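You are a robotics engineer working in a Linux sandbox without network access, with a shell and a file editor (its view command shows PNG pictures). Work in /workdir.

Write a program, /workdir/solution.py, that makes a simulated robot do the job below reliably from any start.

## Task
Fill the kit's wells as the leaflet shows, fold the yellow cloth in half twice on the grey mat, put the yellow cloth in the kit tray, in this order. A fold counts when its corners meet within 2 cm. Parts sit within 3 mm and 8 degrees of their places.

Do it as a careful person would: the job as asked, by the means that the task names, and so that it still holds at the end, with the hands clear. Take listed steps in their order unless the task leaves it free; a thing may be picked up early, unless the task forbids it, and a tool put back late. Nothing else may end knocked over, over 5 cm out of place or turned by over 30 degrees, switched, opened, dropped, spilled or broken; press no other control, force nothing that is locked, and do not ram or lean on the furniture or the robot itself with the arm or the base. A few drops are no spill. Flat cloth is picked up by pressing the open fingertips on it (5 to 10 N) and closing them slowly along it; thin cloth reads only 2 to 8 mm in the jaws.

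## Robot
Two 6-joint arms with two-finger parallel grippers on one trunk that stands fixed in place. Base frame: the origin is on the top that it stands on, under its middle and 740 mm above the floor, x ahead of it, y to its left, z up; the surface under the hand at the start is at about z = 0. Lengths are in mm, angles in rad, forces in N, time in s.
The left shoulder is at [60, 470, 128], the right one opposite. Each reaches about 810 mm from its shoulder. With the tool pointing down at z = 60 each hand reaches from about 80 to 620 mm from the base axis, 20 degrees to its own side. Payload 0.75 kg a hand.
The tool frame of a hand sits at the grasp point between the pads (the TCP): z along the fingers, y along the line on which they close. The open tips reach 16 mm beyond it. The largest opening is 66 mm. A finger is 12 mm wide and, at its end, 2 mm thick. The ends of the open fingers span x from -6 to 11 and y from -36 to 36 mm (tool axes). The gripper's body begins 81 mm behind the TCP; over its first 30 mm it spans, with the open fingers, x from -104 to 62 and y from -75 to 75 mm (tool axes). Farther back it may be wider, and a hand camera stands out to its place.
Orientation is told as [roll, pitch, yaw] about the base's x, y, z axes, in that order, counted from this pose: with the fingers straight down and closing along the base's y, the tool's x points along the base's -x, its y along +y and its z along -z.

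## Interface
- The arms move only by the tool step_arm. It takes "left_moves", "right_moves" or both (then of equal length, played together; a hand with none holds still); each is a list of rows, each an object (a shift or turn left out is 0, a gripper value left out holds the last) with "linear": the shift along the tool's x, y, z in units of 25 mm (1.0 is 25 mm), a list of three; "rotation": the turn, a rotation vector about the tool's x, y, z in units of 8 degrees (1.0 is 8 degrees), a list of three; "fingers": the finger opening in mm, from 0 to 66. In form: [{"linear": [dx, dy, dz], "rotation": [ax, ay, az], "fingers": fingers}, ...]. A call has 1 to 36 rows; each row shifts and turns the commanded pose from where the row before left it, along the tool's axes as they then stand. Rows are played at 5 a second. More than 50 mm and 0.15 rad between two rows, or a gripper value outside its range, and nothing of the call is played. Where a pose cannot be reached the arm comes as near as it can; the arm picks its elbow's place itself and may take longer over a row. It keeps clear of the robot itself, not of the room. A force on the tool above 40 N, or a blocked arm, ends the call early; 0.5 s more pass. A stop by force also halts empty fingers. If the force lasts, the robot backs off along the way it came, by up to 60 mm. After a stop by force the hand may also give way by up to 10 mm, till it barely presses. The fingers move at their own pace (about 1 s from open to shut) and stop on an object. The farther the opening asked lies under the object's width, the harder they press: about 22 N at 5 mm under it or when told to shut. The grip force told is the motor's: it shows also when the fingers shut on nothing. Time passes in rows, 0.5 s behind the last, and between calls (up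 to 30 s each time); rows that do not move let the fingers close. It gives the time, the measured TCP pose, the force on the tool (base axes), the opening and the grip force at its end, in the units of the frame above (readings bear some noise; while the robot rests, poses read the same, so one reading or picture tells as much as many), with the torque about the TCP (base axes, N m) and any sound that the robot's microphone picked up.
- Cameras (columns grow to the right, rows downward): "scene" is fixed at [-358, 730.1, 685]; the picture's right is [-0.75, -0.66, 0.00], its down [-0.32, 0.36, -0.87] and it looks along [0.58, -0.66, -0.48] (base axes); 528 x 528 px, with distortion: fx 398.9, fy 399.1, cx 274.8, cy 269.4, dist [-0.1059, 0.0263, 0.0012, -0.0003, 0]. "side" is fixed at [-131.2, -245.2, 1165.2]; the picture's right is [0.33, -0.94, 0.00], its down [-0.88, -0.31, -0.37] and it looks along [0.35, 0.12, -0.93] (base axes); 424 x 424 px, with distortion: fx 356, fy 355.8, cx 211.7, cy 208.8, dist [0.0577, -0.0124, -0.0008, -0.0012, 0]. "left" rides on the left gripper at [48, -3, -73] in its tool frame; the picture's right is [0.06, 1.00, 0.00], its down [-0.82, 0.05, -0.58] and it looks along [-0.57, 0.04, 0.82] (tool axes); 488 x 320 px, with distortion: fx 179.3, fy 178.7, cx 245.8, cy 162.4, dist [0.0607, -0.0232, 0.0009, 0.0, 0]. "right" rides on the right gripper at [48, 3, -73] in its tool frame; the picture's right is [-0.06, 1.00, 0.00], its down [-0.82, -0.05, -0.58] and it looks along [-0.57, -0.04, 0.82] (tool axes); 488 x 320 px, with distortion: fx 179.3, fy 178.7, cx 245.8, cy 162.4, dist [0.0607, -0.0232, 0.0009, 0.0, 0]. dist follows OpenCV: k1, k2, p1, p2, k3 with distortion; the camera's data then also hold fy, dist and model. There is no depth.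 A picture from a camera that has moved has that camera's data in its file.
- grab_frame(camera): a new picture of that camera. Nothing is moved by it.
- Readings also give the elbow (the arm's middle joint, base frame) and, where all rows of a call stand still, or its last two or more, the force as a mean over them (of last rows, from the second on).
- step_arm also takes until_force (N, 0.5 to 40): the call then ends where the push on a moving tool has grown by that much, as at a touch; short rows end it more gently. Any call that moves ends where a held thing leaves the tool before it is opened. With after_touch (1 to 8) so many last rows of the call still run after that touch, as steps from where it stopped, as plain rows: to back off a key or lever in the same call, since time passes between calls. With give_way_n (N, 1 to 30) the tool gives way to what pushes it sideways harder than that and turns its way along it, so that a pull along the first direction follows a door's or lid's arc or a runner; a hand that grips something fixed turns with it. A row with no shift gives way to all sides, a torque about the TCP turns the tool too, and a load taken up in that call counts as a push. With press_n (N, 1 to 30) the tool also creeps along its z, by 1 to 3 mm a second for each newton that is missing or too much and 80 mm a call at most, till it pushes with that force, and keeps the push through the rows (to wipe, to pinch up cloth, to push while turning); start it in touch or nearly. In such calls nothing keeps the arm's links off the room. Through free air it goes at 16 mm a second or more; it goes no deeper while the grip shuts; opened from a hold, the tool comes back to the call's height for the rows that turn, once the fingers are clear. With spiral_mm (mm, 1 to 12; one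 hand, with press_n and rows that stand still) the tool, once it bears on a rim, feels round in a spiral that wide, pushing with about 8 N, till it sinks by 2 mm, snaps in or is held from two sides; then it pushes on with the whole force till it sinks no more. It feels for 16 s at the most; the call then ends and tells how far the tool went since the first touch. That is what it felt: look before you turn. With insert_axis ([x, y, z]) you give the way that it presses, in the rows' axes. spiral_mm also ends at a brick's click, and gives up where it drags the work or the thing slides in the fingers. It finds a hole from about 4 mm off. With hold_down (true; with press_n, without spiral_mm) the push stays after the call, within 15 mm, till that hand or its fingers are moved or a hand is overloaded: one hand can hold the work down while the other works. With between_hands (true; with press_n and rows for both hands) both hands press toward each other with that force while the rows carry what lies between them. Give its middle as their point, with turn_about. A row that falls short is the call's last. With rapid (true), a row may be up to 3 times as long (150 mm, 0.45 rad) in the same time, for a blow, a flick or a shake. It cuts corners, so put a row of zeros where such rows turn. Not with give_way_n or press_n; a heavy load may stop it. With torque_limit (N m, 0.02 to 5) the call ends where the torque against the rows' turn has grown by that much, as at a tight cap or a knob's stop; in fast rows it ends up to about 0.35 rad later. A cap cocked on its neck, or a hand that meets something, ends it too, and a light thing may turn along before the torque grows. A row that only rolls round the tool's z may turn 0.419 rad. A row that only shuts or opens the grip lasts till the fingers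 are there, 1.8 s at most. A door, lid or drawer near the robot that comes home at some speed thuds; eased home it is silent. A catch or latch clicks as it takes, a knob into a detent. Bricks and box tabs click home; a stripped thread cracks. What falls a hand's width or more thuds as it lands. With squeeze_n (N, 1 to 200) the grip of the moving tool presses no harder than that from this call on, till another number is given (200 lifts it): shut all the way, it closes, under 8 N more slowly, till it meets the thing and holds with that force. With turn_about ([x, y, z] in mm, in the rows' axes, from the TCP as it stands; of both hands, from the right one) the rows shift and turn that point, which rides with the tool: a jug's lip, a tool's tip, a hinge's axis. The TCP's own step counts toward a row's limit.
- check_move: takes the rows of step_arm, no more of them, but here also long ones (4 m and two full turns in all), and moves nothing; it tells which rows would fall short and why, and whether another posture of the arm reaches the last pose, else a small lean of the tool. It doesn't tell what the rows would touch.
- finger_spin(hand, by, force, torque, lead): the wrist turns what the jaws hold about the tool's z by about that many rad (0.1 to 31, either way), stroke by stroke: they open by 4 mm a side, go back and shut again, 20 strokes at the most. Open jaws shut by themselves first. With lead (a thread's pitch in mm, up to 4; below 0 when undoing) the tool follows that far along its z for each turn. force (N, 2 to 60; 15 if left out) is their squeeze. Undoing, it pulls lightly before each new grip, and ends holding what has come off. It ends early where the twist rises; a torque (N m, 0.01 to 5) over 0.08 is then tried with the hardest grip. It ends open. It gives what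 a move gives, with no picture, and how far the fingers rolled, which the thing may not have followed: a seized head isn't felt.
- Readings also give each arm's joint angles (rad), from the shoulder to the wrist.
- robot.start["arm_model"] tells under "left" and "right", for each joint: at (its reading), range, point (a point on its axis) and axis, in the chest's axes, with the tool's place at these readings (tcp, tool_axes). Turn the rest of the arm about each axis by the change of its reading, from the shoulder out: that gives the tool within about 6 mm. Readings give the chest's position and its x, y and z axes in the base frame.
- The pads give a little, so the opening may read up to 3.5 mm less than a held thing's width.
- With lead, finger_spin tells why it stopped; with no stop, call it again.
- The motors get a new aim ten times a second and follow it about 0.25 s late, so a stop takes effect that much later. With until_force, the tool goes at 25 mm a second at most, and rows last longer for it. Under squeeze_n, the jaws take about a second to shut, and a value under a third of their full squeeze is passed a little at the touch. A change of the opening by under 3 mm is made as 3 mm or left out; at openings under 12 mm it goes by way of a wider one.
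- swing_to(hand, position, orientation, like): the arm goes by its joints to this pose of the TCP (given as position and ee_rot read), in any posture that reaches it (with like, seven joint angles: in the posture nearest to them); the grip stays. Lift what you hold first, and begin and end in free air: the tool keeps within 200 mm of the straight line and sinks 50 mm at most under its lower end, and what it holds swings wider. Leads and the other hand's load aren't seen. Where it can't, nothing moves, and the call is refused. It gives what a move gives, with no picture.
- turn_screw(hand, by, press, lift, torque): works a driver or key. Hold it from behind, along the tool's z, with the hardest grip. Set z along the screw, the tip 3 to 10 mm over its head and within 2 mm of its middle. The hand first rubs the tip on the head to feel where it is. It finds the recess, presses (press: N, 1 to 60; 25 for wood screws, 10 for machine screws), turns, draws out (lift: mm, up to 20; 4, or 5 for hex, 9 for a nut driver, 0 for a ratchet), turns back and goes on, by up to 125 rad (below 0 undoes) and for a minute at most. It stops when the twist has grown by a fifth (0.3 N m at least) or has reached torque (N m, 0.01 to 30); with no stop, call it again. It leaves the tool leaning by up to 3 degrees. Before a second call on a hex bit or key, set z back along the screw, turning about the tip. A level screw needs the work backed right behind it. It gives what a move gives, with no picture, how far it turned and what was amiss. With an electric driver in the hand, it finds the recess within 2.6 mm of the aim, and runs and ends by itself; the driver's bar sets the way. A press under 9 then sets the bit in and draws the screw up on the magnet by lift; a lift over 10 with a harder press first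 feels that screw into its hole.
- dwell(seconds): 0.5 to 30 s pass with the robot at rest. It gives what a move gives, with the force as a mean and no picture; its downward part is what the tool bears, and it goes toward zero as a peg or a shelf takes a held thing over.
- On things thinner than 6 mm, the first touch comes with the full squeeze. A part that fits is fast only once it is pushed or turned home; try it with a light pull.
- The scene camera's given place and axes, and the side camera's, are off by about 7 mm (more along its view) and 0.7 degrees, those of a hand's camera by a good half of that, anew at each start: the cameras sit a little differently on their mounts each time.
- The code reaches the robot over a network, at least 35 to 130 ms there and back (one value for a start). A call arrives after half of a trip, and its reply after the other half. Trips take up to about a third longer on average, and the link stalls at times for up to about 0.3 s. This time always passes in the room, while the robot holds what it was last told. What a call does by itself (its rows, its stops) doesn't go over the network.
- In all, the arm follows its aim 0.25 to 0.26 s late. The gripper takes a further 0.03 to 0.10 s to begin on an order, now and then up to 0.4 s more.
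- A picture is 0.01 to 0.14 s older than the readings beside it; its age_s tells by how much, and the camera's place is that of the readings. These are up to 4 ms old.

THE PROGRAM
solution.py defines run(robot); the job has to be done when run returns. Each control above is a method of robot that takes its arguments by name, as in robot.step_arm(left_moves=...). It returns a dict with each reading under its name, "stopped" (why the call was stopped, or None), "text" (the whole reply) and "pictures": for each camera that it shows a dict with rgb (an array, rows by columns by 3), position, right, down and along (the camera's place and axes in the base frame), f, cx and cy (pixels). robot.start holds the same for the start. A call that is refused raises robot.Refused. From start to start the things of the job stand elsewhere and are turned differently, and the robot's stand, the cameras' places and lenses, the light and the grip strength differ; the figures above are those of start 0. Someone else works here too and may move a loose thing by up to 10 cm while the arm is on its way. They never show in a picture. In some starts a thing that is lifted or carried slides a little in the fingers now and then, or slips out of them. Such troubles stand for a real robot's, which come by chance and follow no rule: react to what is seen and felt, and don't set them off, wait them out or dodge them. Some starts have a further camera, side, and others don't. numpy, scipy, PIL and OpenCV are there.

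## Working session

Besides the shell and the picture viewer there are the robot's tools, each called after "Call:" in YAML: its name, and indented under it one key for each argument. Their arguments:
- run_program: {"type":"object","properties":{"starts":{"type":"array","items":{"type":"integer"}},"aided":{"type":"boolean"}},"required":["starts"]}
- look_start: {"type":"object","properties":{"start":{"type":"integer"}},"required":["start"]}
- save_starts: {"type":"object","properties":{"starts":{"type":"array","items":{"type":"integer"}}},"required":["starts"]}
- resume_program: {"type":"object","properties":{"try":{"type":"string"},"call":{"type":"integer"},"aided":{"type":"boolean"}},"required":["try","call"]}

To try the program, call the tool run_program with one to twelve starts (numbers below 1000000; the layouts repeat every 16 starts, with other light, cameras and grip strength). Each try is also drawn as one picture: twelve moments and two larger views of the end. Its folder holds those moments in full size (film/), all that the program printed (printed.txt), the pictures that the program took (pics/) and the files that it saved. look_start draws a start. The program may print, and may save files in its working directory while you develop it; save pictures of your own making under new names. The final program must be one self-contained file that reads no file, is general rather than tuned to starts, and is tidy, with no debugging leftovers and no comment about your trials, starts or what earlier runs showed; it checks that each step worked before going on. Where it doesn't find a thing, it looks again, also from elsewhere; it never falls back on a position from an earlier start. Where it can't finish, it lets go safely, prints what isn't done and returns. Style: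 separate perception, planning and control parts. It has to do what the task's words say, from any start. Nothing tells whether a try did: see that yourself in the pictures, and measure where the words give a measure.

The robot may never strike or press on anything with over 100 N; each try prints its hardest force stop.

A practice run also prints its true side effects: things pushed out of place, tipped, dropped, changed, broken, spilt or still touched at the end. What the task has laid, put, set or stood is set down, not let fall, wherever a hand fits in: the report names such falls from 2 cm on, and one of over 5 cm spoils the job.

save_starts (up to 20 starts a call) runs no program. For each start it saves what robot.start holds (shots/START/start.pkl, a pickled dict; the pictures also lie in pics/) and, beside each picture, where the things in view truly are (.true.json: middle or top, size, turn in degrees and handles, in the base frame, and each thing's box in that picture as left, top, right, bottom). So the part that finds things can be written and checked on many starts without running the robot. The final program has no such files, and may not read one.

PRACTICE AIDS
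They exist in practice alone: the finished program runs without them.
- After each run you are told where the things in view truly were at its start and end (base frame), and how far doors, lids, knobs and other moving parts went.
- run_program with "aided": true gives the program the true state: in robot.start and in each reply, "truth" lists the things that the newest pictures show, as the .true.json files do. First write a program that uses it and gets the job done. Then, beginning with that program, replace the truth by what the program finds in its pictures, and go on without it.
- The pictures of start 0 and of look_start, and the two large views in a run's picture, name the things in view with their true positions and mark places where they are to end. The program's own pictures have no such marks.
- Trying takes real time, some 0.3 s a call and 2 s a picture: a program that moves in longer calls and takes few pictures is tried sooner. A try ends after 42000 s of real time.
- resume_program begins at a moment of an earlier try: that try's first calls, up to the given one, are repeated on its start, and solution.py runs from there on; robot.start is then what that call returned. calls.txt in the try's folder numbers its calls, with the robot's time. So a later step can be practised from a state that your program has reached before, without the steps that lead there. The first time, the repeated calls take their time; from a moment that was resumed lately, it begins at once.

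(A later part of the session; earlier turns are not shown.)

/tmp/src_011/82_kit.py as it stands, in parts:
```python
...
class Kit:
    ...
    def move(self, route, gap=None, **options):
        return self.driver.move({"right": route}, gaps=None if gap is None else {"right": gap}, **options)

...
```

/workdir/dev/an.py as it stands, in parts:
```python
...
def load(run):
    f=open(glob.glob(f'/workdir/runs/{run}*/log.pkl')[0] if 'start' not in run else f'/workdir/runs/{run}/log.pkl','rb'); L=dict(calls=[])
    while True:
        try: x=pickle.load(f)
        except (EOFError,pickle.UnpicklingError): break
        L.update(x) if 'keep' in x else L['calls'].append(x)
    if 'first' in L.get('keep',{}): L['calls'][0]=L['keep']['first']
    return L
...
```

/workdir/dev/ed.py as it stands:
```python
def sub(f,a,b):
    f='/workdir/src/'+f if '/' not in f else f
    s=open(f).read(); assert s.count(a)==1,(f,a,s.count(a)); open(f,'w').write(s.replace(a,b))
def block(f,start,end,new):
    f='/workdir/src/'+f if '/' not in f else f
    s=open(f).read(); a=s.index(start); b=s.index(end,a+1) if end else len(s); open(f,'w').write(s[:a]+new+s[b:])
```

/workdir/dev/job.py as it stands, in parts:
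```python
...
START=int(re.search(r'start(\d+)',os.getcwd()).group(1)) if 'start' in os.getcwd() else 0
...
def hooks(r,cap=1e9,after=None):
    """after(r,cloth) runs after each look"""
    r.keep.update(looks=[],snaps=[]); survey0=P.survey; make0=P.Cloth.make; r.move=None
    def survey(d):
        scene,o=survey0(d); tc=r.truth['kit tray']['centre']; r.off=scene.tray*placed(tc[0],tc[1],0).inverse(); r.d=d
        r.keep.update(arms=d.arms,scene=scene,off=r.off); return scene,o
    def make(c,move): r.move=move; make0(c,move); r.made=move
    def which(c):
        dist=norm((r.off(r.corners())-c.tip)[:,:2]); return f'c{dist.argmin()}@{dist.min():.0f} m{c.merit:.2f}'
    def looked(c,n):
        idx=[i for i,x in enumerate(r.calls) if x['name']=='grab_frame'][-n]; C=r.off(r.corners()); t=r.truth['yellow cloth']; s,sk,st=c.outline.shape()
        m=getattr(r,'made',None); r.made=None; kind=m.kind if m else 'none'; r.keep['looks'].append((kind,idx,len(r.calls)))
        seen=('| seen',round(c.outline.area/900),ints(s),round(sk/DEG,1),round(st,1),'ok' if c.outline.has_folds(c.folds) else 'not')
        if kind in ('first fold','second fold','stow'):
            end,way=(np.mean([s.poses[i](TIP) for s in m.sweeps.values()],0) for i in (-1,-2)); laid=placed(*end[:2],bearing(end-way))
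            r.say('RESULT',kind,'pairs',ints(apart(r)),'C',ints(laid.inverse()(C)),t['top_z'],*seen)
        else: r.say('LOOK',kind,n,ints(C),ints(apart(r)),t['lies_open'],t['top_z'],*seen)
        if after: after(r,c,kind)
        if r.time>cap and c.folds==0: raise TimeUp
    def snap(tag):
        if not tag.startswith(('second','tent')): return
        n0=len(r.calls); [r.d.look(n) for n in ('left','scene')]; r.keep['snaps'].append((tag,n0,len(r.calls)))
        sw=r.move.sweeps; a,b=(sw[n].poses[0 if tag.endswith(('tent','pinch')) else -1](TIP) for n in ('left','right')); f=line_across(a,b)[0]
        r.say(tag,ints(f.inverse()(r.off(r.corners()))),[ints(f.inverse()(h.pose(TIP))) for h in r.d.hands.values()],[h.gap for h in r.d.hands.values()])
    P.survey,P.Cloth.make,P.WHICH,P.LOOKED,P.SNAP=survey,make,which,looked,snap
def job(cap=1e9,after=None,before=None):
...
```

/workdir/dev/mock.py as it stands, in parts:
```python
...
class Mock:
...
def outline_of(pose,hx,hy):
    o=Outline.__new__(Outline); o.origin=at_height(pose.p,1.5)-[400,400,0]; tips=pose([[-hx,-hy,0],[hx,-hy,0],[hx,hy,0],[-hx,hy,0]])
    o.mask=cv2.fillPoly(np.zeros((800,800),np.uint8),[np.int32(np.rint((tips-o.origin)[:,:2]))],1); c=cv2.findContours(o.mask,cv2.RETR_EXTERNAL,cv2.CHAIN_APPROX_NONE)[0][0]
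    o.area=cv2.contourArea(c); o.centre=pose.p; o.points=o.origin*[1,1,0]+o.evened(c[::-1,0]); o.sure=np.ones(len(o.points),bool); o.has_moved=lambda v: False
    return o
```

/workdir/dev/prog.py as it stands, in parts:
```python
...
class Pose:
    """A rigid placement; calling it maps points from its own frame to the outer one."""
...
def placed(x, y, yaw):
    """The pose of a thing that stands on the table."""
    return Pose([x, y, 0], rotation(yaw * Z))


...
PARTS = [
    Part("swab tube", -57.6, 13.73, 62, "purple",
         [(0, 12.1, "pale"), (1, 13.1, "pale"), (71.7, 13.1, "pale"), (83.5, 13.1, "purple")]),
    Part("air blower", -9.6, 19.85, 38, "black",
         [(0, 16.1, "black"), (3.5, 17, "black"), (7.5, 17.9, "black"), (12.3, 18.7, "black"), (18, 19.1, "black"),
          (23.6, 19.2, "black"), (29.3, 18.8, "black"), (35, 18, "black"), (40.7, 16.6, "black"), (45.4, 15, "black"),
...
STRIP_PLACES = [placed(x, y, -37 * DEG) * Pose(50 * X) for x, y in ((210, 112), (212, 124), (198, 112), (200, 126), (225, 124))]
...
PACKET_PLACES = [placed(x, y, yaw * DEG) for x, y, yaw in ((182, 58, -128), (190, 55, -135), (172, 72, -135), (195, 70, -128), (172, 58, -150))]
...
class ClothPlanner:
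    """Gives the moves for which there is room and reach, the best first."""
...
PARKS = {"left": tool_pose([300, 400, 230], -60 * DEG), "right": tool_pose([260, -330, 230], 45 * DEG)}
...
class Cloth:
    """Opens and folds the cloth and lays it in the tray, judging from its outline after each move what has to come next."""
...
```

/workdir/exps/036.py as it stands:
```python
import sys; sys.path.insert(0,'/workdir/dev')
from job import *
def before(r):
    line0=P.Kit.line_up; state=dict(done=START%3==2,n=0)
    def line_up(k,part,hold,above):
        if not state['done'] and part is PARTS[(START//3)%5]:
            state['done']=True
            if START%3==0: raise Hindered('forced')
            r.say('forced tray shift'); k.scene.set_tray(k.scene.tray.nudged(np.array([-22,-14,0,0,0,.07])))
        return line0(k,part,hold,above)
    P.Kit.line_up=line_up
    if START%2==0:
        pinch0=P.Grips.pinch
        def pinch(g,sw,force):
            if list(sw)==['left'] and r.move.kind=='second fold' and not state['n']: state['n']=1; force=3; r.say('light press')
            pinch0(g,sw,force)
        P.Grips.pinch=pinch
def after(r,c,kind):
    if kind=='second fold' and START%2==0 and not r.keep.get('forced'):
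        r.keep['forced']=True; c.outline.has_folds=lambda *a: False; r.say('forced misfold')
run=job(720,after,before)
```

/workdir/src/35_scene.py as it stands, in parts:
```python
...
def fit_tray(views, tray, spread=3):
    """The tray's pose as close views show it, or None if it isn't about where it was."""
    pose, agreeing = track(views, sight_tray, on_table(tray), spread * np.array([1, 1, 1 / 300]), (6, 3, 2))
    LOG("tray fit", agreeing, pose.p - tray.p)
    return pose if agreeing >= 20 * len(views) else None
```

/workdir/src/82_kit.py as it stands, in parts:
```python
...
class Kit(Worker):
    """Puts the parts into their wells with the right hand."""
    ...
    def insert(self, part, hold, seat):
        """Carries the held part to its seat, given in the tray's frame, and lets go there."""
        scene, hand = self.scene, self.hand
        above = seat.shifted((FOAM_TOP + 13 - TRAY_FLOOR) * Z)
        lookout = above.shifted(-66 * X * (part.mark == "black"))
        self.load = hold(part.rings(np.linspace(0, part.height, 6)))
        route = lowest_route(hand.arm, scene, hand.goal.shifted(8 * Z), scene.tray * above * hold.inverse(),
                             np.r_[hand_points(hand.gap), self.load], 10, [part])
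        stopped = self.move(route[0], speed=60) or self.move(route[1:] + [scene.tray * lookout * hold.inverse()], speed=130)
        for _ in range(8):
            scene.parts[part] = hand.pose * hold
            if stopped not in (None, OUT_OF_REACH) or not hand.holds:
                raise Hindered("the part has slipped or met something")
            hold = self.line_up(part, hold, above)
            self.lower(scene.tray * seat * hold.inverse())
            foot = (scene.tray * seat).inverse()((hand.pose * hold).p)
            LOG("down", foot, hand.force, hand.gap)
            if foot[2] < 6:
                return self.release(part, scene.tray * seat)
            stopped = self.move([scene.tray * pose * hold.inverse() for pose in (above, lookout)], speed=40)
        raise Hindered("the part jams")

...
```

Call:
run_program:
  starts: [107,108,109,110,111,112,113,114,115,116,117]
  aided: true

```text
start 107: the program ran to its end; ended at 158 s after 123 calls; force stops 0; side effects: none; picture: runs/036_start107/film.png
truly, at the start (base frame, mm): swab tube middle [303.0, -67.0, 42.0], turned -129.0 degrees; air blower middle [231.0, -413.0, 49.0], turned 85.0 degrees; dust brush middle [389.0, -97.0, 35.0], turned -158.0 degrees; spray bottle middle [405.0, -331.0, 51.0], turned 56.0 degrees; putty jar middle [335.0, -170.0, 23.0], turned 34.0 degrees; yellow cloth middle [151.0, 38.0, 21.0], its own corners [[81.0, 98.0, 5.0], [137.0, 35.0, 1.0], [122.0, 3.0, 45.0], [184.0, 134.0, 1.0]], 23% lying open; grey mat top [272.0, -70.0, 0.0], turned -90.0 degrees; kit tray top [93.0, -220.0, 4.0], turned -90.0 degrees; scrap tray middle [237.0, 685.0, 12.0], turned -90.0 degrees; kit tray middle [125.0, -220.0, 15.0], turned -90.0 degrees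; leaflet middle [436.0, 860.0, 133.0], turned -90.0 degrees; new charging board middle [107.0, 700.0, 15.0], turned -90.0 degrees; leaflet middle [526.0, -70.0, 133.0], turned -90.0 degrees; parts board middle [107.0, 700.0, 7.0], turned -90.0 degrees
truly, at the end (base frame, mm): swab tube middle [225.0, -278.0, 46.0], turned -143.0 degrees; air blower middle [227.0, -230.0, 53.0], turned 115.0 degrees; dust brush middle [225.0, -320.0, 39.0], turned -160.0 degrees; spray bottle middle [225.0, -122.0, 55.0], turned 101.0 degrees; putty jar middle [225.0, -174.0, 27.0], turned 50.0 degrees; yellow cloth middle [151.0, 38.0, 21.0], its own corners [[81.0, 98.0, 5.0], [137.0, 35.0, 1.0], [122.0, 3.0, 45.0], [184.0, 134.0, 1.0]], 23% lying open; grey mat top [272.0, -70.0, 0.0], turned -90.0 degrees; kit tray top [93.0, -220.0, 4.0], turned -90.0 degrees; kit tray middle [125.0, -220.0, 15.0], turned -90.0 degrees; leaflet middle [526.0, -70.0, 133.0], turned -90.0 degrees
AttributeError: 'function' object has no attribute 'kind'

start 108: the program ran to its end; ended at 322 s after 228 calls; force stops 0; side effects: none; picture: runs/036_start108/film.png
truly, at the start (base frame, mm): swab tube middle [353.0, 23.0, 42.0], turned 160.0 degrees; air blower middle [311.0, -51.0, 49.0], turned -8.0 degrees; dust brush middle [331.0, -145.0, 35.0], turned 135.0 degrees; spray bottle middle [376.0, -217.0, 51.0], turned -71.0 degrees; putty jar middle [376.0, -402.0, 23.0], turned -127.0 degrees; yellow cloth middle [113.0, 116.0, 20.0], its own corners [[45.0, 178.0, 4.0], [105.0, 121.0, 1.0], [67.0, 81.0, 35.0], [168.0, 216.0, 1.0]], 27% lying open; grey mat top [272.0, -70.0, 0.0], turned -90.0 degrees; kit tray top [93.0, -220.0, 4.0], turned -90.0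 degrees; leaflet middle [528.0, -72.0, 133.0], turned -91.0 degrees; kit tray middle [125.0, -220.0, 15.0], turned -90.0 degrees
truly, at the end (base frame, mm): swab tube middle [225.0, -276.0, 46.0], turned 145.0 degrees; air blower middle [225.0, -228.0, 53.0], turned -8.0 degrees; dust brush middle [227.0, -320.0, 39.0], turned 119.0 degrees; spray bottle middle [225.0, -121.0, 55.0], turned -41.0 degrees; putty jar middle [227.0, -175.0, 27.0], turned -81.0 degrees; yellow cloth middle [113.0, 116.0, 20.0], its own corners [[45.0, 178.0, 4.0], [105.0, 121.0, 1.0], [67.0, 81.0, 35.0], [168.0, 216.0, 1.0]], 27% lying open; grey mat top [272.0, -70.0, 0.0], turned -90.0 degrees; kit tray top [93.0, -220.0, 4.0], turned -90.0 degrees; kit tray middle [125.0, -220.0, 15.0], turned -90.0 degrees; leaflet middle [528.0, -72.0, 133.0], turned -91.0 degrees
AttributeError: 'function' object has no attribute 'kind'

start 109: the program ran to its end; ended at 206 s after 155 calls; force stops 0; side effects: none; picture: runs/036_start109/film.png
truly, at the start (base frame, mm): swab tube middle [338.0, 3.0, 42.0], turned 64.0 degrees; air blower middle [360.0, -377.0, 49.0], turned -96.0 degrees; dust brush middle [259.0, -16.0, 35.0], turned 178.0 degrees; spray bottle middle [315.0, -234.0, 51.0], turned -35.0 degrees; putty jar middle [324.0, -312.0, 23.0], turned 71.0 degrees; yellow cloth middle [169.0, 60.0, 20.0], its own corners [[102.0, 128.0, 1.0], [162.0, 65.0, 1.0], [119.0, 28.0, 29.0], [228.0, 160.0, 1.0]], 26% lying open; grey mat top [272.0, -70.0, 0.0], turned -90.0 degrees; kit tray top [93.0, -220.0, 4.0], turned -90.0 degrees; scrap tray middle [237.0, 685.0, 12.0], turned -90.0 degrees; leaflet middle [507.0, -87.0, 133.0], turned -94.0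 degrees; kit tray middle [125.0, -220.0, 15.0], turned -90.0 degrees; leaflet middle [436.0, 860.0, 133.0], turned -90.0 degrees; new charging board middle [107.0, 700.0, 15.0], turned -90.0 degrees; parts board middle [107.0, 700.0, 7.0], turned -90.0 degrees
truly, at the end (base frame, mm): swab tube middle [225.0, -277.0, 46.0], turned 50.0 degrees; air blower middle [225.0, -230.0, 53.0], turned -81.0 degrees; dust brush middle [225.0, -320.0, 39.0], turned 148.0 degrees; spray bottle middle [226.0, -122.0, 55.0], turned -20.0 degrees; putty jar middle [226.0, -175.0, 27.0], turned 102.0 degrees; yellow cloth middle [169.0, 60.0, 20.0], its own corners [[102.0, 128.0, 1.0], [162.0, 65.0, 1.0], [119.0, 28.0, 29.0], [228.0, 160.0, 1.0]], 26% lying open; grey mat top [272.0, -70.0, 0.0], turned -90.0 degrees; kit tray top [93.0, -220.0, 4.0], turned -90.0 degrees; kit tray middle [125.0, -220.0, 15.0], turned -90.0 degrees; leaflet middle [507.0, -87.0, 133.0], turned -94.0 degrees
AttributeError: 'function' object has no attribute 'kind'

start 110: the program ran to its end; ended at 156 s after 121 calls; force stops 0; side effects: none; picture: runs/036_start110/film.png
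truly, at the start (base frame, mm): swab tube middle [343.0, -132.0, 42.0], turned 14.0 degrees; air blower middle [367.0, -382.0, 49.0], turned 29.0 degrees; dust brush middle [375.0, -299.0, 35.0], turned 90.0 degrees; spray bottle middle [348.0, -453.0, 51.0], turned 174.0 degrees; putty jar middle [326.0, -239.0, 23.0], turned -9.0 degrees; yellow cloth middle [129.0, 65.0, 21.0], its own corners [[45.0, 128.0, 8.0], [110.0, 61.0, 1.0], [87.0, 5.0, 12.0], [231.0, 154.0, 1.0]], 30% lying open; grey mat top [272.0, -70.0, 0.0], turned -90.0 degrees; kit tray top [93.0, -220.0, 4.0], turned -90.0 degrees; scrap tray middle [237.0, 685.0, 12.0], turned -90.0 degrees; kit tray middle [125.0, -220.0, 15.0], turned -90.0 degrees; leaflet middle [436.0, 860.0, 133.0], turned -90.0 degrees; new charging board middle [107.0, 700.0, 15.0], turned -90.0 degrees; parts board middle [107.0, 700.0, 7.0], turned -90.0 degrees
truly, at the end (base frame, mm): swab tube middle [226.0, -278.0, 46.0], turned 14.0 degrees; air blower middle [225.0, -230.0, 53.0], turned 73.0 degrees; dust brush middle [225.0, -320.0, 39.0], turned 104.0 degrees; spray bottle middle [226.0, -122.0, 55.0], turned -130.0 degrees; putty jar middle [225.0, -175.0, 27.0], turned 6.0 degrees; yellow cloth middle [129.0, 65.0, 21.0], its own corners [[45.0, 128.0, 8.0], [110.0, 61.0, 1.0], [87.0, 5.0, 12.0], [231.0, 154.0, 1.0]], 30% lying open; grey mat top [272.0, -70.0, 0.0], turned -90.0 degrees; kit tray top [93.0, -220.0, 4.0], turned -90.0 degrees; kit tray middle [125.0, -220.0, 15.0], turned -90.0 degrees; leaflet middle [519.0, -31.0, 133.0], turned -90.0 degrees
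AttributeError: 'function' object has no attribute 'kind'

start 111: the program ran to its end; ended at 190 s after 143 calls; force stops 0; side effects: none; picture: runs/036_start111/film.png
truly, at the start (base frame, mm): swab tube middle [346.0, -3.0, 42.0], turned 165.0 degrees; air blower middle [340.0, -234.0, 49.0], turned 127.0 degrees; dust brush middle [308.0, -105.0, 35.0], turned -108.0 degrees; spray bottle middle [312.0, -342.0, 51.0], turned -37.0 degrees; putty jar middle [285.0, -454.0, 23.0], turned 85.0 degrees; yellow cloth middle [165.0, 88.0, 22.0], its own corners [[72.0, 122.0, 11.0], [151.0, 91.0, 1.0], [164.0, 44.0, 38.0], [205.0, 194.0, 1.0]], 26% lying open; grey mat top [272.0, -70.0, 0.0], turned -90.0 degrees; kit tray top [93.0, -220.0, 4.0], turned -90.0 degrees; kit tray middle [125.0, -220.0, 15.0], turned -90.0 degrees; scrap tray middle [237.0, 685.0, 12.0], turned -90.0 degrees; leaflet middle [532.0, -119.0, 133.0], turned -90.0 degrees; leaflet middle [436.0, 860.0, 133.0], turned -90.0 degrees
truly, at the end (base frame, mm): swab tube middle [226.0, -278.0, 46.0], turned 150.0 degrees; air blower middle [225.0, -230.0, 53.0], turned 141.0 degrees; dust brush middle [225.0, -319.0, 39.0], turned -119.0 degrees; spray bottle middle [225.0, -122.0, 55.0], turned 11.0 degrees; putty jar middle [225.0, -175.0, 27.0], turned 145.0 degrees; yellow cloth middle [165.0, 88.0, 22.0], its own corners [[72.0, 122.0, 11.0], [151.0, 91.0, 1.0], [164.0, 44.0, 38.0], [205.0, 194.0, 1.0]], 26% lying open; grey mat top [272.0, -70.0, 0.0], turned -90.0 degrees; kit tray top [93.0, -220.0, 4.0], turned -90.0 degrees; kit tray middle [125.0, -220.0, 15.0], turned -90.0 degrees; leaflet middle [532.0, -119.0, 133.0], turned -90.0 degrees
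AttributeError: 'function' object has no attribute 'kind'

start 112: the program ran to its end; ended at 207 s after 143 calls; force stops 0; side effects: none; picture: runs/036_start112/film.png
truly, at the start (base frame, mm): swab tube middle [387.0, -113.0, 42.0], turned -172.0 degrees; air blower middle [360.0, -43.0, 49.0], turned 151.0 degrees; dust brush middle [282.0, -16.0, 35.0], turned 162.0 degrees; spray bottle middle [383.0, -176.0, 51.0], turned 110.0 degrees; putty jar middle [234.0, -447.0, 23.0], turned 171.0 degrees; yellow cloth middle [123.0, 81.0, 19.0], its own corners [[64.0, 159.0, 2.0], [108.0, 85.0, 1.0], [104.0, -70.0, 18.0], [218.0, 158.0, 1.0]], 34% lying open; grey mat top [272.0, -70.0, 0.0], turned -90.0 degrees; kit tray top [93.0, -220.0, 4.0], turned -90.0 degrees; leaflet middle [526.0, -70.0, 133.0], turned -90.0 degrees; kit tray middle [125.0, -220.0, 15.0], turned -90.0 degrees
truly, at the end (base frame, mm): swab tube middle [226.0, -278.0, 46.0], turned -157.0 degrees; air blower middle [225.0, -230.0, 53.0], turned 152.0 degrees; dust brush middle [225.0, -320.0, 39.0], turned 133.0 degrees; spray bottle middle [227.0, -122.0, 55.0], turned 125.0 degrees; putty jar middle [226.0, -174.0, 27.0], turned -129.0 degrees; yellow cloth middle [123.0, 81.0, 19.0], its own corners [[64.0, 159.0, 2.0], [108.0, 85.0, 1.0], [104.0, -70.0, 18.0], [218.0, 158.0, 1.0]], 34% lying open; grey mat top [272.0, -70.0, 0.0], turned -90.0 degrees; kit tray top [93.0, -220.0, 4.0], turned -90.0 degrees; kit tray middle [125.0, -220.0, 15.0], turned -90.0 degrees; leaflet middle [526.0, -70.0, 133.0], turned -90.0 degrees
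AttributeError: 'function' object has no attribute 'kind'

start 113: the program ran to its end; ended at 178 s after 144 calls; force stops 0; side effects: none; picture: runs/036_start113/film.png
truly, at the start (base frame, mm): swab tube middle [222.0, -388.0, 42.0], turned 154.0 degrees; air blower middle [341.0, -320.0, 49.0], turned 7.0 degrees; dust brush middle [396.0, -107.0, 35.0], turned -61.0 degrees; spray bottle middle [252.0, -461.0, 51.0], turned 87.0 degrees; putty jar middle [422.0, -440.0, 23.0], turned -50.0 degrees; yellow cloth middle [159.0, 97.0, 20.0], its own corners [[88.0, 152.0, 15.0], [149.0, 95.0, 1.0], [111.0, 55.0, 19.0], [198.0, 194.0, 2.0]], 26% lying open; grey mat top [272.0, -70.0, 0.0], turned -90.0 degrees; kit tray top [93.0, -220.0, 4.0], turned -90.0 degrees; scrap tray middle [237.0, 685.0, 12.0], turned -90.0 degrees; kit tray middle [125.0, -220.0, 15.0], turned -90.0 degrees; leaflet middle [436.0, 860.0, 133.0], turned -90.0 degrees
truly, at the end (base frame, mm): swab tube middle [226.0, -278.0, 46.0], turned 169.0 degrees; air blower middle [225.0, -229.0, 53.0], turned 37.0 degrees; dust brush middle [225.0, -320.0, 39.0], turned -45.0 degrees; spray bottle middle [225.0, -122.0, 55.0], turned 147.0 degrees; putty jar middle [225.0, -175.0, 27.0], turned 10.0 degrees; yellow cloth middle [159.0, 97.0, 20.0], its own corners [[88.0, 152.0, 15.0], [149.0, 95.0, 1.0], [111.0, 55.0, 19.0], [198.0, 194.0, 2.0]], 26% lying open; grey mat top [272.0, -70.0, 0.0], turned -90.0 degrees; kit tray top [93.0, -220.0, 4.0], turned -90.0 degrees; kit tray middle [125.0, -220.0, 15.0], turned -90.0 degrees; leaflet middle [526.0, -70.0, 133.0], turned -90.0 degrees
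AttributeError: 'function' object has no attribute 'kind'

start 114: the program ran to its end; ended at 198 s after 147 calls; force stops 0; side effects: none; picture: runs/036_start114/film.png
truly, at the start (base frame, mm): swab tube middle [318.0, -190.0, 42.0], turned 9.0 degrees; air blower middle [322.0, -406.0, 49.0], turned 173.0 degrees; dust brush middle [314.0, -60.0, 35.0], turned -148.0 degrees; spray bottle middle [508.0, -360.0, 51.0], turned 13.0 degrees; putty jar middle [343.0, -321.0, 23.0], turned -48.0 degrees; yellow cloth middle [225.0, 87.0, 22.0], its own corners [[141.0, 137.0, 5.0], [207.0, 84.0, 1.0], [187.0, 32.0, 9.0], [271.0, 189.0, 1.0]], 26% lying open; grey mat top [272.0, -70.0, 0.0], turned -90.0 degrees; kit tray top [93.0, -220.0, 4.0], turned -90.0 degrees; scrap tray middle [237.0, 685.0, 12.0], turned -90.0 degrees; leaflet middle [436.0, 860.0, 133.0], turned -90.0 degrees; new charging board middle [107.0, 700.0, 15.0], turned -90.0 degrees; kit tray middle [125.0, -220.0, 15.0], turned -90.0 degrees; parts board middle [107.0, 700.0, 7.0], turned -90.0 degrees
truly, at the end (base frame, mm): swab tube middle [224.0, -279.0, 46.0], turned 8.0 degrees; air blower middle [224.0, -229.0, 53.0], turned -140.0 degrees; dust brush middle [224.0, -319.0, 39.0], turned -178.0 degrees; spray bottle middle [225.0, -123.0, 55.0], turned 53.0 degrees; putty jar middle [224.0, -175.0, 27.0], turned -19.0 degrees; yellow cloth middle [225.0, 87.0, 22.0], its own corners [[141.0, 137.0, 5.0], [207.0, 84.0, 1.0], [187.0, 32.0, 9.0], [271.0, 189.0, 1.0]], 26% lying open; grey mat top [272.0, -70.0, 0.0], turned -90.0 degrees; kit tray top [92.0, -220.0, 4.0], turned -90.0 degrees; leaflet middle [494.0, 34.0, 133.0], turned -93.0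 degrees; kit tray middle [124.0, -220.0, 15.0], turned -90.0 degrees
AttributeError: 'function' object has no attribute 'kind'

start 115: the program ran to its end; ended at 201 s after 159 calls; force stops 0; side effects: none; picture: runs/036_start115/film.png
truly, at the start (base frame, mm): swab tube middle [306.0, 11.0, 42.0], turned -102.0 degrees; air blower middle [336.0, -263.0, 49.0], turned 91.0 degrees; dust brush middle [398.0, -360.0, 35.0], turned -177.0 degrees; spray bottle middle [311.0, -344.0, 51.0], turned -143.0 degrees; putty jar middle [416.0, -433.0, 23.0], turned -75.0 degrees; yellow cloth middle [233.0, 100.0, 22.0], its own corners [[152.0, 150.0, 5.0], [220.0, 94.0, 1.0], [197.0, 60.0, 22.0], [280.0, 206.0, 1.0]], 24% lying open; grey mat top [272.0, -70.0, 0.0], turned -90.0 degrees; kit tray top [93.0, -220.0, 4.0], turned -90.0 degrees; scrap tray middle [237.0, 685.0, 12.0], turned -90.0 degrees; leaflet middle [436.0, 860.0, 133.0], turned -90.0 degrees; parts board middle [107.0, 700.0, 7.0], turned -90.0 degrees; kit tray middle [125.0, -220.0, 15.0], turned -90.0 degrees
truly, at the end (base frame, mm): swab tube middle [226.0, -278.0, 46.0], turned -117.0 degrees; air blower middle [225.0, -230.0, 53.0], turned 105.0 degrees; dust brush middle [225.0, -319.0, 39.0], turned -162.0 degrees; spray bottle middle [226.0, -121.0, 55.0], turned -93.0 degrees; putty jar middle [225.0, -174.0, 27.0], turned -15.0 degrees; yellow cloth middle [233.0, 100.0, 22.0], its own corners [[152.0, 150.0, 5.0], [220.0, 94.0, 1.0], [197.0, 60.0, 22.0], [280.0, 206.0, 1.0]], 24% lying open; grey mat top [272.0, -70.0, 0.0], turned -90.0 degrees; kit tray top [93.0, -220.0, 4.0], turned -90.0 degrees; kit tray middle [125.0, -220.0, 15.0],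 turned -90.0 degrees; leaflet middle [527.0, -95.0, 133.0], turned -91.0 degrees
AttributeError: 'function' object has no attribute 'kind'

start 116: the program ran to its end; ended at 171 s after 138 calls; force stops 0; side effects: none; picture: runs/036_start116/film.png
truly, at the start (base frame, mm): swab tube middle [264.0, -8.0, 42.0], turned 162.0 degrees; air blower middle [323.0, -110.0, 49.0], turned -92.0 degrees; dust brush middle [325.0, -4.0, 35.0], turned -9.0 degrees; spray bottle middle [334.0, -186.0, 51.0], turned 121.0 degrees; putty jar middle [325.0, -302.0, 23.0], turned 23.0 degrees; yellow cloth middle [151.0, 102.0, 20.0], its own corners [[68.0, 150.0, 6.0], [132.0, 86.0, 1.0], [170.0, -30.0, 27.0], [228.0, 200.0, 1.0]], 31% lying open; grey mat top [272.0, -70.0, 0.0], turned -90.0 degrees; kit tray top [93.0, -220.0, 4.0], turned -90.0 degrees; leaflet middle [500.0, -136.0, 133.0], turned -92.0 degrees; kit tray middle [125.0, -220.0, 15.0], turned -90.0 degrees
truly, at the end (base frame, mm): swab tube middle [225.0, -278.0, 46.0], turned 148.0 degrees; air blower middle [225.0, -230.0, 53.0], turned -93.0 degrees; dust brush middle [225.0, -318.0, 39.0], turned -40.0 degrees; spray bottle middle [225.0, -121.0, 55.0], turned 137.0 degrees; putty jar middle [227.0, -175.0, 27.0], turned 53.0 degrees; yellow cloth middle [151.0, 102.0, 20.0], its own corners [[68.0, 150.0, 6.0], [132.0, 86.0, 1.0], [170.0, -30.0, 27.0], [228.0, 200.0, 1.0]], 31% lying open; grey mat top [272.0, -70.0, 0.0], turned -90.0 degrees; kit tray top [93.0, -220.0, 4.0], turned -90.0 degrees; kit tray middle [125.0, -220.0, 15.0], turned -90.0 degrees; leaflet middle [500.0, -136.0, 133.0], turned -92.0 degrees
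AttributeError: 'function' object has no attribute 'kind'

start 117: the program ran to its end; ended at 193 s after 147 calls; force stops 0; side effects: none; picture: runs/036_start117/film.png
truly, at the start (base frame, mm): swab tube middle [354.0, -346.0, 42.0], turned 5.0 degrees; air blower middle [310.0, -440.0, 49.0], turned -113.0 degrees; dust brush middle [347.0, -68.0, 35.0], turned -154.0 degrees; spray bottle middle [374.0, -245.0, 51.0], turned -150.0 degrees; putty jar middle [298.0, -242.0, 23.0], turned -179.0 degrees; yellow cloth middle [220.0, 62.0, 23.0], its own corners [[167.0, 145.0, 7.0], [204.0, 58.0, 1.0], [152.0, 38.0, 1.0], [315.0, 104.0, 1.0]], 23% lying open; grey mat top [272.0, -70.0, 0.0], turned -90.0 degrees; kit tray top [93.0, -220.0, 4.0], turned -90.0 degrees; scrap tray middle [237.0, 685.0, 12.0], turned -90.0 degrees; kit tray middle [125.0, -220.0, 15.0], turned -90.0 degrees; leaflet middle [436.0, 860.0, 133.0], turned -90.0 degrees; new charging board middle [107.0, 700.0, 15.0], turned -90.0 degrees; parts board middle [107.0, 700.0, 7.0], turned -90.0 degrees
truly, at the end (base frame, mm): swab tube middle [225.0, -278.0, 46.0], turned 35.0 degrees; air blower middle [225.0, -230.0, 53.0], turned -67.0 degrees; dust brush middle [226.0, -320.0, 39.0], turned -170.0 degrees; spray bottle middle [226.0, -122.0, 55.0], turned -120.0 degrees; putty jar middle [226.0, -175.0, 27.0], turned 121.0 degrees; yellow cloth middle [220.0, 62.0, 23.0], its own corners [[167.0, 145.0, 7.0], [204.0, 58.0, 1.0], [152.0, 38.0, 1.0], [315.0, 104.0, 1.0]], 23% lying open; grey mat top [272.0, -70.0, 0.0], turned -90.0 degrees; kit tray top [93.0, -220.0, 4.0], turned -90.0 degrees; kit tray middle [125.0, -220.0, 15.0], turned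 -90.0 degrees; leaflet middle [524.0, -128.0, 133.0], turned -93.0 degrees
AttributeError: 'function' object has no attribute 'kind'
```

```bash
cd /workdir; grep -h "seen " runs/036*/log.txt | sed 's/^\[[^]]*\] seen//' | sort | awk '{k=$1; a[k]=a[k]" "$3"/"$4} END{for(k in a) print k,a[k]}'; grep -v "aim\|lined\|held\|gripped\|seen \|down\|tray fit [0-9]* \[ *-\?[01]\." runs/036_start108/log.txt | head -40 | cut -c1-200; for s in 109 112 114; do grep "forced\|HIND\|again\|tray fit [0-9]* \[ *-\?[0-9][0-9]\|STOP" runs/036_start$s/log.txt; done; grep -h "tray fit" runs/036*/log.txt | awk '{print $5}' | sort -n | tr '\n' ' '
```

```text
air  0.95/41 0.95/42 0.98/40 0.98/40 0.98/41 0.98/42 1.0/40 1.0/40 1.0/41 1.0/41 1.0/42
putty  1.0/9 1.0/9 1.0/9 1.0/9 1.0/9 1.0/9 1.0/9 1.0/9 1.0/9 1.0/9 1.0/9
spray  0.89/9 1.0/11 1.0/9 1.0/9 1.0/9 1.0/9 1.0/9 1.0/9 1.0/9 1.0/9 1.0/9
dust  0.9/30 0.94/16 1.0/16 1.0/16 1.0/17 1.0/19 1.0/20 1.0/20 1.0/30 1.0/9 1.0/9
swab  0.93/15 0.93/15 1.0/9 1.0/9 1.0/9 1.0/9 1.0/9 1.0/9 1.0/9 1.0/9 1.0/9
[27 27s] mats [(296, 260), (353, 281), (127, 215)]
[27 27s] agreeing 2515
[27 27s] parts [array([362.9,  25.3,   0. ]), array([321.1, -50.7,   0. ]), array([ 340.9, -142.5,    0. ]), array([ 385.7, -213.7,    0. ]), array([ 385.6, -399.5,    0. ])]
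[51 84s] HINDERED air blower forced 34.0
[62 103s] again air blower [322.1 -51.1   0. ]
[185 268s] HINDERED putty jar the part jams 42.9
[196 284s] again putty jar [ 390.7 -393.     0. ]
[228 322s] Traceback (most recent call last):
  File "/workdir/dev/harness.py", line 29, in run
    try: body(r)
         ~~~~^^^
  File "/workdir/dev/job.py", line 40, in body
    try: P.run(r)
         ~~~~~^^^
  File "/workdir/dev/prog.py", line 2334, in run
    cloth.fold_twice()
    ~~~~~~~~~~~~~~~~^^
  File "/workdir/dev/prog.py", line 2259, in fold_twice
    self.look(self.outline.centre)
    ~~~~~~~~~^^^^^^^^^^^^^^^^^^^^^
  File "/workdir/dev/prog.py", line 2320, in look
    LOOKED(self, len(views))
    ~~~~~~^^^^^^^^^^^^^^^^^^
  File "/workdir/dev/job.py", line 21, in looked
    m=getattr(r,'made',None); r.made=None; kind=m.kind if m else 'none'; r.keep['looks'].append((kind,idx,len(r.calls)))
                                                ^^^^^^
AttributeError: 'function' object has no attribute 'kind'

[228 322s] real 1000
[52 77s] forced tray shift
[53 77s] HINDERED air blower the tray isn't where it was 34.3
[64 99s] again air blower [ 366.9 -374.8    0. ]
[64 99s] forced tray shift
[65 99s] HINDERED dust brush the tray isn't where it was 19.8
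[76 117s] again dust brush [280.1 -16.2   0. ]
[91 128s] HINDERED spray bottle forced 31.2
[102 145s] again spray bottle [ 504.7 -365.6    0. ]
0 2 4 7 8 8 21 26 26 27 31 32 32 33 34 36 36 38 38 38 38 38 41 41 42 44 44 46 47 48 48 49 49 50 50 51 52 52 52 53 55 56 56 57 58 58 58 59 60 60 60 60 60 60 61 62 62 62 63 64 64 65 66 68 70 71 72 72 74 74 76 77 93 97 104 104 105 118 413 434 530 
```

```bash
cd /workdir && grep -n -A60 "aim putty" runs/036_start108/log.txt | grep -v "File\|\^\^" | head -75 | cut -c1-160; grep -A12 "forced tray" runs/036_start109/log.txt | cut -c1-150; grep "tray fit 0 \|tray fit [2478] " runs/036*/log.txt
```

```text
42:[115 181s] aim putty jar [-0.5 -0.4  0. ]
43:[118 184s] aim putty jar [-0.2  0.3  0. ]
44-[122 189s] gripped 42.9 [1.5 0.  8.8]
45-[125 193s] held [ 0.5  0.1 -5.4] [ 0.4 -5.9  0. ] 42.9
46-[125 193s] tray fit 36 [-0.2 -0.   0. ]
47-[127 195s] lined [-0.   0.4  0.6]
48-[130 200s] down [-0.3 -0.5  6.6] [-0.6 -2.6 -1.1] 42.9
49-[132 201s] held [ 0.2 -0.5 -0.2] [ 0.9 -0.2 -0. ] 42.9
50-[132 201s] tray fit 42 [ 0.1 -0.1  0. ]
51-[135 205s] lined [ 0.3 -0.8 -0.2]
52-[138 209s] down [-0.5 -0.8  6.5] [1.  3.3 0.5] 42.9
53-[140 211s] held [-0.2  0.3 -0.2] [-0.4  0.1  0. ] 42.9
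54-[140 211s] tray fit 38 [-0.2  0.1  0. ]
55-[142 214s] lined [ 0.4 -0.   1.4]
56-[145 218s] down [-0.3 -0.5  6.8] [1.7 3.6 0.8] 42.9
57-[147 220s] held [-0.2 -0.1 -0.1] [ 0.2 -0.2  0. ] 42.9
58-[147 220s] tray fit 44 [0.1 0.3 0. ]
59-[150 223s] lined [1.1 1.5 1.4]
60-[153 228s] down [ 0.2 -0.5  7. ] [1.3 4.1 0.9] 42.9
61-[155 229s] held [0.2 0.1 0.1] [-0.2  0.2 -0. ] 42.9
62-[155 229s] tray fit 41 [ 0.1 -0.2  0. ]
63-[157 231s] lined [-1.  -0.1 -0.6]
64-[160 236s] down [-1.1  1.3  7.2] [-1.3 -4.1 -0.4] 42.9
65-[162 238s] held [-0.3 -0.1  0.1] [-0.  -0.2 -0. ] 42.9
66-[162 238s] tray fit 41 [-0.1  0.4  0. ]
67-[165 241s] lined [ 0.1 -0.5 -0.5]
68-[168 246s] down [-0.7 -0.   6.7] [-2.1 -3.2 -1.6] 42.9
69-[170 248s] held [-0.1 -0.   0.1] [ 0.  -0.3 -0. ] 42.9
70-[170 248s] tray fit 38 [ 0.1 -0.3  0. ]
71-[173 252s] lined [ 0.4 -0.3  0.5]
72-[176 256s] down [0.5 0.5 6.5] [0.1 1.2 0. ] 42.9
73-[178 258s] held [ 0.3  0.2 -0.6] [0.3 0.1 0. ] 42.9
74-[178 258s] tray fit 38 [0.1 0.2 0. ]
75-[181 261s] lined [0.8 1.1 0.2]
76-[184 266s] down [-0.1 -0.1  6.7] [1.5 1.6 0.2] 42.9
77-[185 268s] HINDERED putty jar the part jams 42.9
78-[196 284s] again putty jar [ 390.7 -393.     0. ]
79-[198 286s] tray fit 97 [0.2 0.3 0. ]
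80:[200 289s] aim putty jar [-0.6 -0.6  0. ]
81:[203 292s] aim putty jar [0.5 0.3 0. ]
82-[207 297s] gripped 42.9 [ 4.2  1.2 10.6]
83-[210 301s] held [ 0.8 -0.2 -2. ] [ 0.3  0.1 -0. ] 42.9
84-[210 301s] tray fit 38 [ 0.1 -0.4  0. ]
85-[212 303s] lined [-0.5 -0.2  2.5]
86-[215 308s] down [ 0.2 -0.6  1.3] [-1.1 -1.4 -0.8] 42.9
87-[218 311s] seen putty jar 1.0 9
88-[228 322s] Traceback (most recent call last):
90-    try: body(r)
93-    try: P.run(r)
96-    cloth.fold_twice()
99-    self.look(self.outline.centre)
102-    LOOKED(self, len(views))
105-    m=getattr(r,'made',None); r.made=None; kind=m.kind if m else 'none'; r.keep['looks'].append((kind,idx,len(r.calls)))
107-AttributeError: 'function' object has no attribute 'kind'
108-
109-[228 322s] real 1000
[52 77s] forced tray shift
[53 77s] held [-1.  -0.  -1.6] [ 0.2 -1.5 -0. ] 34.3
[53 77s] tray fit 0 [0. 0. 0.]
[53 77s] HINDERED air blower the tray isn't where it was 34.3
[64 99s] again air blower [ 366.9 -374.8    0. ]
[67 101s] tray fit 4 [ 1.8 -0.2  0. ]
[72 107s] tray fit 530 [-0.8 -1.8  0. ]
[75 113s] aim air blower [-0.1  0.7  0. ]
[78 116s] aim air blower [0.9 0.1 0. ]
[80 118s] gripped 33.8 [4.4 0.1 9.8]
[83 123s] held [ 1.8 -0.2 -0.4] [ 0.2  0.6 -0. ] 33.5
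[83 123s] tray fit 58 [ 0.3 -1.   0. ]
[85 126s] lined [ 1.   0.4 -0.6]
runs/036_start109/log.txt:[53 77s] tray fit 0 [0. 0. 0.]
runs/036_start109/log.txt:[67 101s] tray fit 4 [ 1.8 -0.2  0. ]
runs/036_start112/log.txt:[65 99s] tray fit 8 [-2.1  1.7  0. ]
runs/036_start112/log.txt:[78 120s] tray fit 7 [-0.1  4.8  0. ]
runs/036_start115/log.txt:[91 119s] tray fit 2 [ 1.  -1.6  0. ]
runs/036_start115/log.txt:[105 137s] tray fit 8 [-1.3 -1.8  0. ]
```

```bash
cd /workdir && python3 - <<'E'
import sys; sys.path.insert(0,'/workdir/dev')
from ed import *
sub('82_kit.py','if foot[2] < 6:','if foot[2] < 11:')
sub('35_scene.py','agreeing >= 20 * len(views)','agreeing >= 15 * len(views) ** 2')
sub('/workdir/dev/job.py',"r.move=None\n","r.move=r.made=None\n")
sub('/workdir/dev/job.py',"m=getattr(r,'made',None);","m=r.made;")
E
python3 dev/build.py; cat > dev/dryjob.py <<'E'
"""dryjob.py START: solution.py under its harness on the mock, with made-up outlines"""
import sys,os,json,glob; sys.path.insert(0,'/workdir/dev')
N=int(sys.argv[1]); os.makedirs(f'/tmp/dry_start{N}',exist_ok=True); os.chdir(f'/tmp/dry_start{N}')
from mock import *
k=N%16; arms,sc=pickle.load(open('/workdir/dev/scenes.pkl','rb'))[2]; sc.parts={p:sc.tray*p.well for p in PARTS}; sc.seated=list(PARTS)
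start=pickle.load(open(f'/workdir/shots/2/start.pkl','rb'))
start['truth']=[t for f in glob.glob(f'/workdir/shots/2/pics/*.true.json') for t in (lambda j: j if isinstance(j,list) else j.get('things',j.get('truth')))(json.load(open(f)))]
sq=ClothPlanner(arms,sc).square; flat=outline_of(sq*Pose([-25,-20,0])*placed(0,0,.3),148,148)
strip=outline_of(STRIP_PLACES[0]*Pose(-54*X),74,148); packet=outline_of(PACKET_PLACES[0]*Pose(-60*X),72,74)
heap=outline_of(sq*Pose([-75,-70,0]),70,70); after=dict(pull=flat,hang=outline_of(sq*placed(0,0,.8),180,70),stow=outline_of(sc.tray*Pose(-32*X),74,74)); after.update({'first fold':strip,'second fold':packet})
def survey(d):
    for n,h in d.hands.items(): h.arm=d.arms[n]=arms[n]
    d.move(PARKS); return sc,heap
last=[heap]; make0=Cloth.make
def make(c,m): make0(c,m); last[0]=after.get(m.kind,flat)
Cloth.make=make; P.survey=survey; Kit.fill=Kit.check_tray=lambda k: None; P.Outline=lambda *a: copy.copy(last[0])
g={}; exec(open('/workdir/solution.py').read(),g); g['run'](Mock(start))
print(''.join(l[:170].rstrip()+'\n' for l in open('log.txt') if not any(w in l for w in ('touch','PULL','pinched'))))
E
sed -i 's/state=dict(done=START%3==2,n=0)/state=dict(done=True,n=0)/' exps/036.py && cp exps/036.py exps/037.py && cp exps/037.py solution.py && python3 dev/dryjob.py 108 | tail -32; python3 dev/dryjob.py 109 | tail -4
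```

```text
Done: the wells are filled, and the cloth is folded twice and lies in the tray.
[9 8s] LOOK none 4 [[143, 136, 5], [208, 82, 1], [188, 31, 9], [273, 187, 1]] [56, 85, 115, 123, 140, 178] 0.26 63.0 | seen 22 [140, 140, 140, 140] 0.0 0.3 not
[9 8s] MOVE pull -4 {'left': (array([231.2, 151.2,   0.1]), array([   0.,    0., -100.]), array([   0.,    0., -100.]))}
[25 28s] LOOK pull 4 [[143, 136, 5], [208, 82, 1], [188, 31, 9], [273, 187, 1]] [56, 85, 115, 123, 140, 178] 0.26 63.0 | seen 97 [296, 296, 296, 296] 0.0 0.4 ok
[25 28s] MOVE first fold -55 {'right': (array([262.6,  22.6,   0.1]), array([   0.,    0., -100.]), array([   0.,    0., -100.])), 'left': (array([187.4, 267.4,   0.1]),
[55 75s] RESULT first fold pairs [56, 85, 115, 123, 140, 178] C [[-118, -21, 5], [-34, -25, 1], [-19, -78, 9], [-44, 98, 1]] 63.0 | seen 49 [148, 148, 296, 296] 0.2 0.5 o
[55 75s] MOVE second fold -87 {'right': (array([254.6,  78.3,   1.3]), array([-19.,  15., -97.]), array([-19.,  15., -97.])), 'left': (array([165.4, 145.6,   1.3]), array
[68 94s] tent [[21, -68, 5], [25, 16, 1], [78, 31, 9], [-98, 6, 1]] [[-2, -55, 32], [-5, 56, 41]] [38.0, 5.0]
[68 94s] light press
[78 102s] second fold pinch [[21, -68, 5], [25, 16, 1], [78, 31, 9], [-98, 6, 1]] [[1, -59, 0], [-5, 56, 41]] [5.0, 5.0]
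[81 106s] second fold hang [[-38, -83, 5], [-35, 2, 1], [18, 17, 9], [-158, -11, 1]] [[-228, -49, 158], [-192, 54, 162]] [5.0, 5.0]
[86 113s] second fold land [[-38, -83, 5], [-35, 2, 1], [18, 17, 9], [-158, -11, 1]] [[7, -53, 14], [-2, 54, 17]] [5.0, 5.0]
[97 125s] RESULT second fold pairs [56, 85, 115, 123, 140, 178] C [[-38, -83, 5], [-35, 2, 1], [18, 17, 9], [-158, -11, 1]] 63.0 | seen 24 [144, 144, 148, 148] 0.3 0.5 ok
[97 125s] forced misfold
[97 125s] HANG [205.1 206.5   0. ] c3@71 m0.96 47
[97 125s] MOVE hang -20 {'left': (array([209.3, 172.7,   0.1]), array([   0.,    0., -100.]), array([ 26., -24., -93.]))}
[119 157s] LOOK hang 4 [[143, 136, 5], [208, 82, 1], [188, 31, 9], [273, 187, 1]] [56, 85, 115, 123, 140, 178] 0.26 63.0 | seen 56 [141, 141, 360, 360] 0.1 0.5 not
[119 157s] MOVE pull -26 {'left': (array([174.8,   6.7,   0.7]), array([  0., -12., -99.]), array([ -0.,  24., -97.]))}
[139 179s] LOOK pull 4 [[143, 136, 5], [208, 82, 1], [188, 31, 9], [273, 187, 1]] [56, 85, 115, 123, 140, 178] 0.26 63.0 | seen 97 [296, 296, 296, 296] 0.0 0.4 ok
[139 179s] MOVE first fold -55 {'right': (array([262.6,  22.6,   0.1]), array([   0.,    0., -100.]), array([   0.,    0., -100.])), 'left': (array([187.4, 267.4,   0.1])
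[165 221s] RESULT first fold pairs [56, 85, 115, 123, 140, 178] C [[-118, -21, 5], [-34, -25, 1], [-19, -78, 9], [-44, 98, 1]] 63.0 | seen 49 [148, 148, 296, 296] 0.2 0.5
[165 221s] MOVE second fold -87 {'right': (array([254.6,  78.3,   1.3]), array([-19.,  15., -97.]), array([-19.,  15., -97.])), 'left': (array([165.4, 145.6,   1.3]), arr
[178 241s] tent [[21, -68, 5], [25, 16, 1], [78, 31, 9], [-98, 6, 1]] [[-2, -55, 32], [-5, 56, 41]] [38.0, 5.0]
[188 248s] second fold pinch [[21, -68, 5], [25, 16, 1], [78, 31, 9], [-98, 6, 1]] [[0, -61, -3], [-5, 56, 41]] [5.0, 5.0]
[191 252s] second fold hang [[-38, -83, 5], [-35, 2, 1], [18, 17, 9], [-158, -11, 1]] [[-228, -49, 158], [-192, 54, 162]] [5.0, 5.0]
[196 259s] second fold land [[-38, -83, 5], [-35, 2, 1], [18, 17, 9], [-158, -11, 1]] [[7, -53, 14], [-2, 54, 17]] [5.0, 5.0]
[207 272s] RESULT second fold pairs [56, 85, 115, 123, 140, 178] C [[-38, -83, 5], [-35, 2, 1], [18, 17, 9], [-158, -11, 1]] 63.0 | seen 24 [144, 144, 148, 148] 0.3 0.5 o
[207 272s] MOVE stow -15 {'right': (array([175. ,  49.4,   5.5]), array([   0.,    0., -100.]), array([   0.,    0., -100.]))}
[229 300s] RESULT stow pairs [56, 85, 115, 123, 140, 178] C [[-412, 89, 5], [-353, 150, 1], [-303, 125, 9], [-451, 224, 1]] 63.0 | seen 24 [148, 148, 148, 148] 0.1 0.7 ok
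[229 300s] PRINT Done: the wells are filled, and the cloth is folded twice and lies in the tray.
[229 300s] real 7

[119 154s] RESULT stow pairs [56, 85, 115, 123, 140, 178] C [[-412, 89, 5], [-353, 150, 1], [-303, 125, 9], [-451, 224, 1]] 63.0 | seen 24 [148, 148, 148, 148] 0.1 0.7 ok
[119 154s] PRINT Done: the wells are filled, and the cloth is folded twice and lies in the tray.
[119 154s] real 5
```

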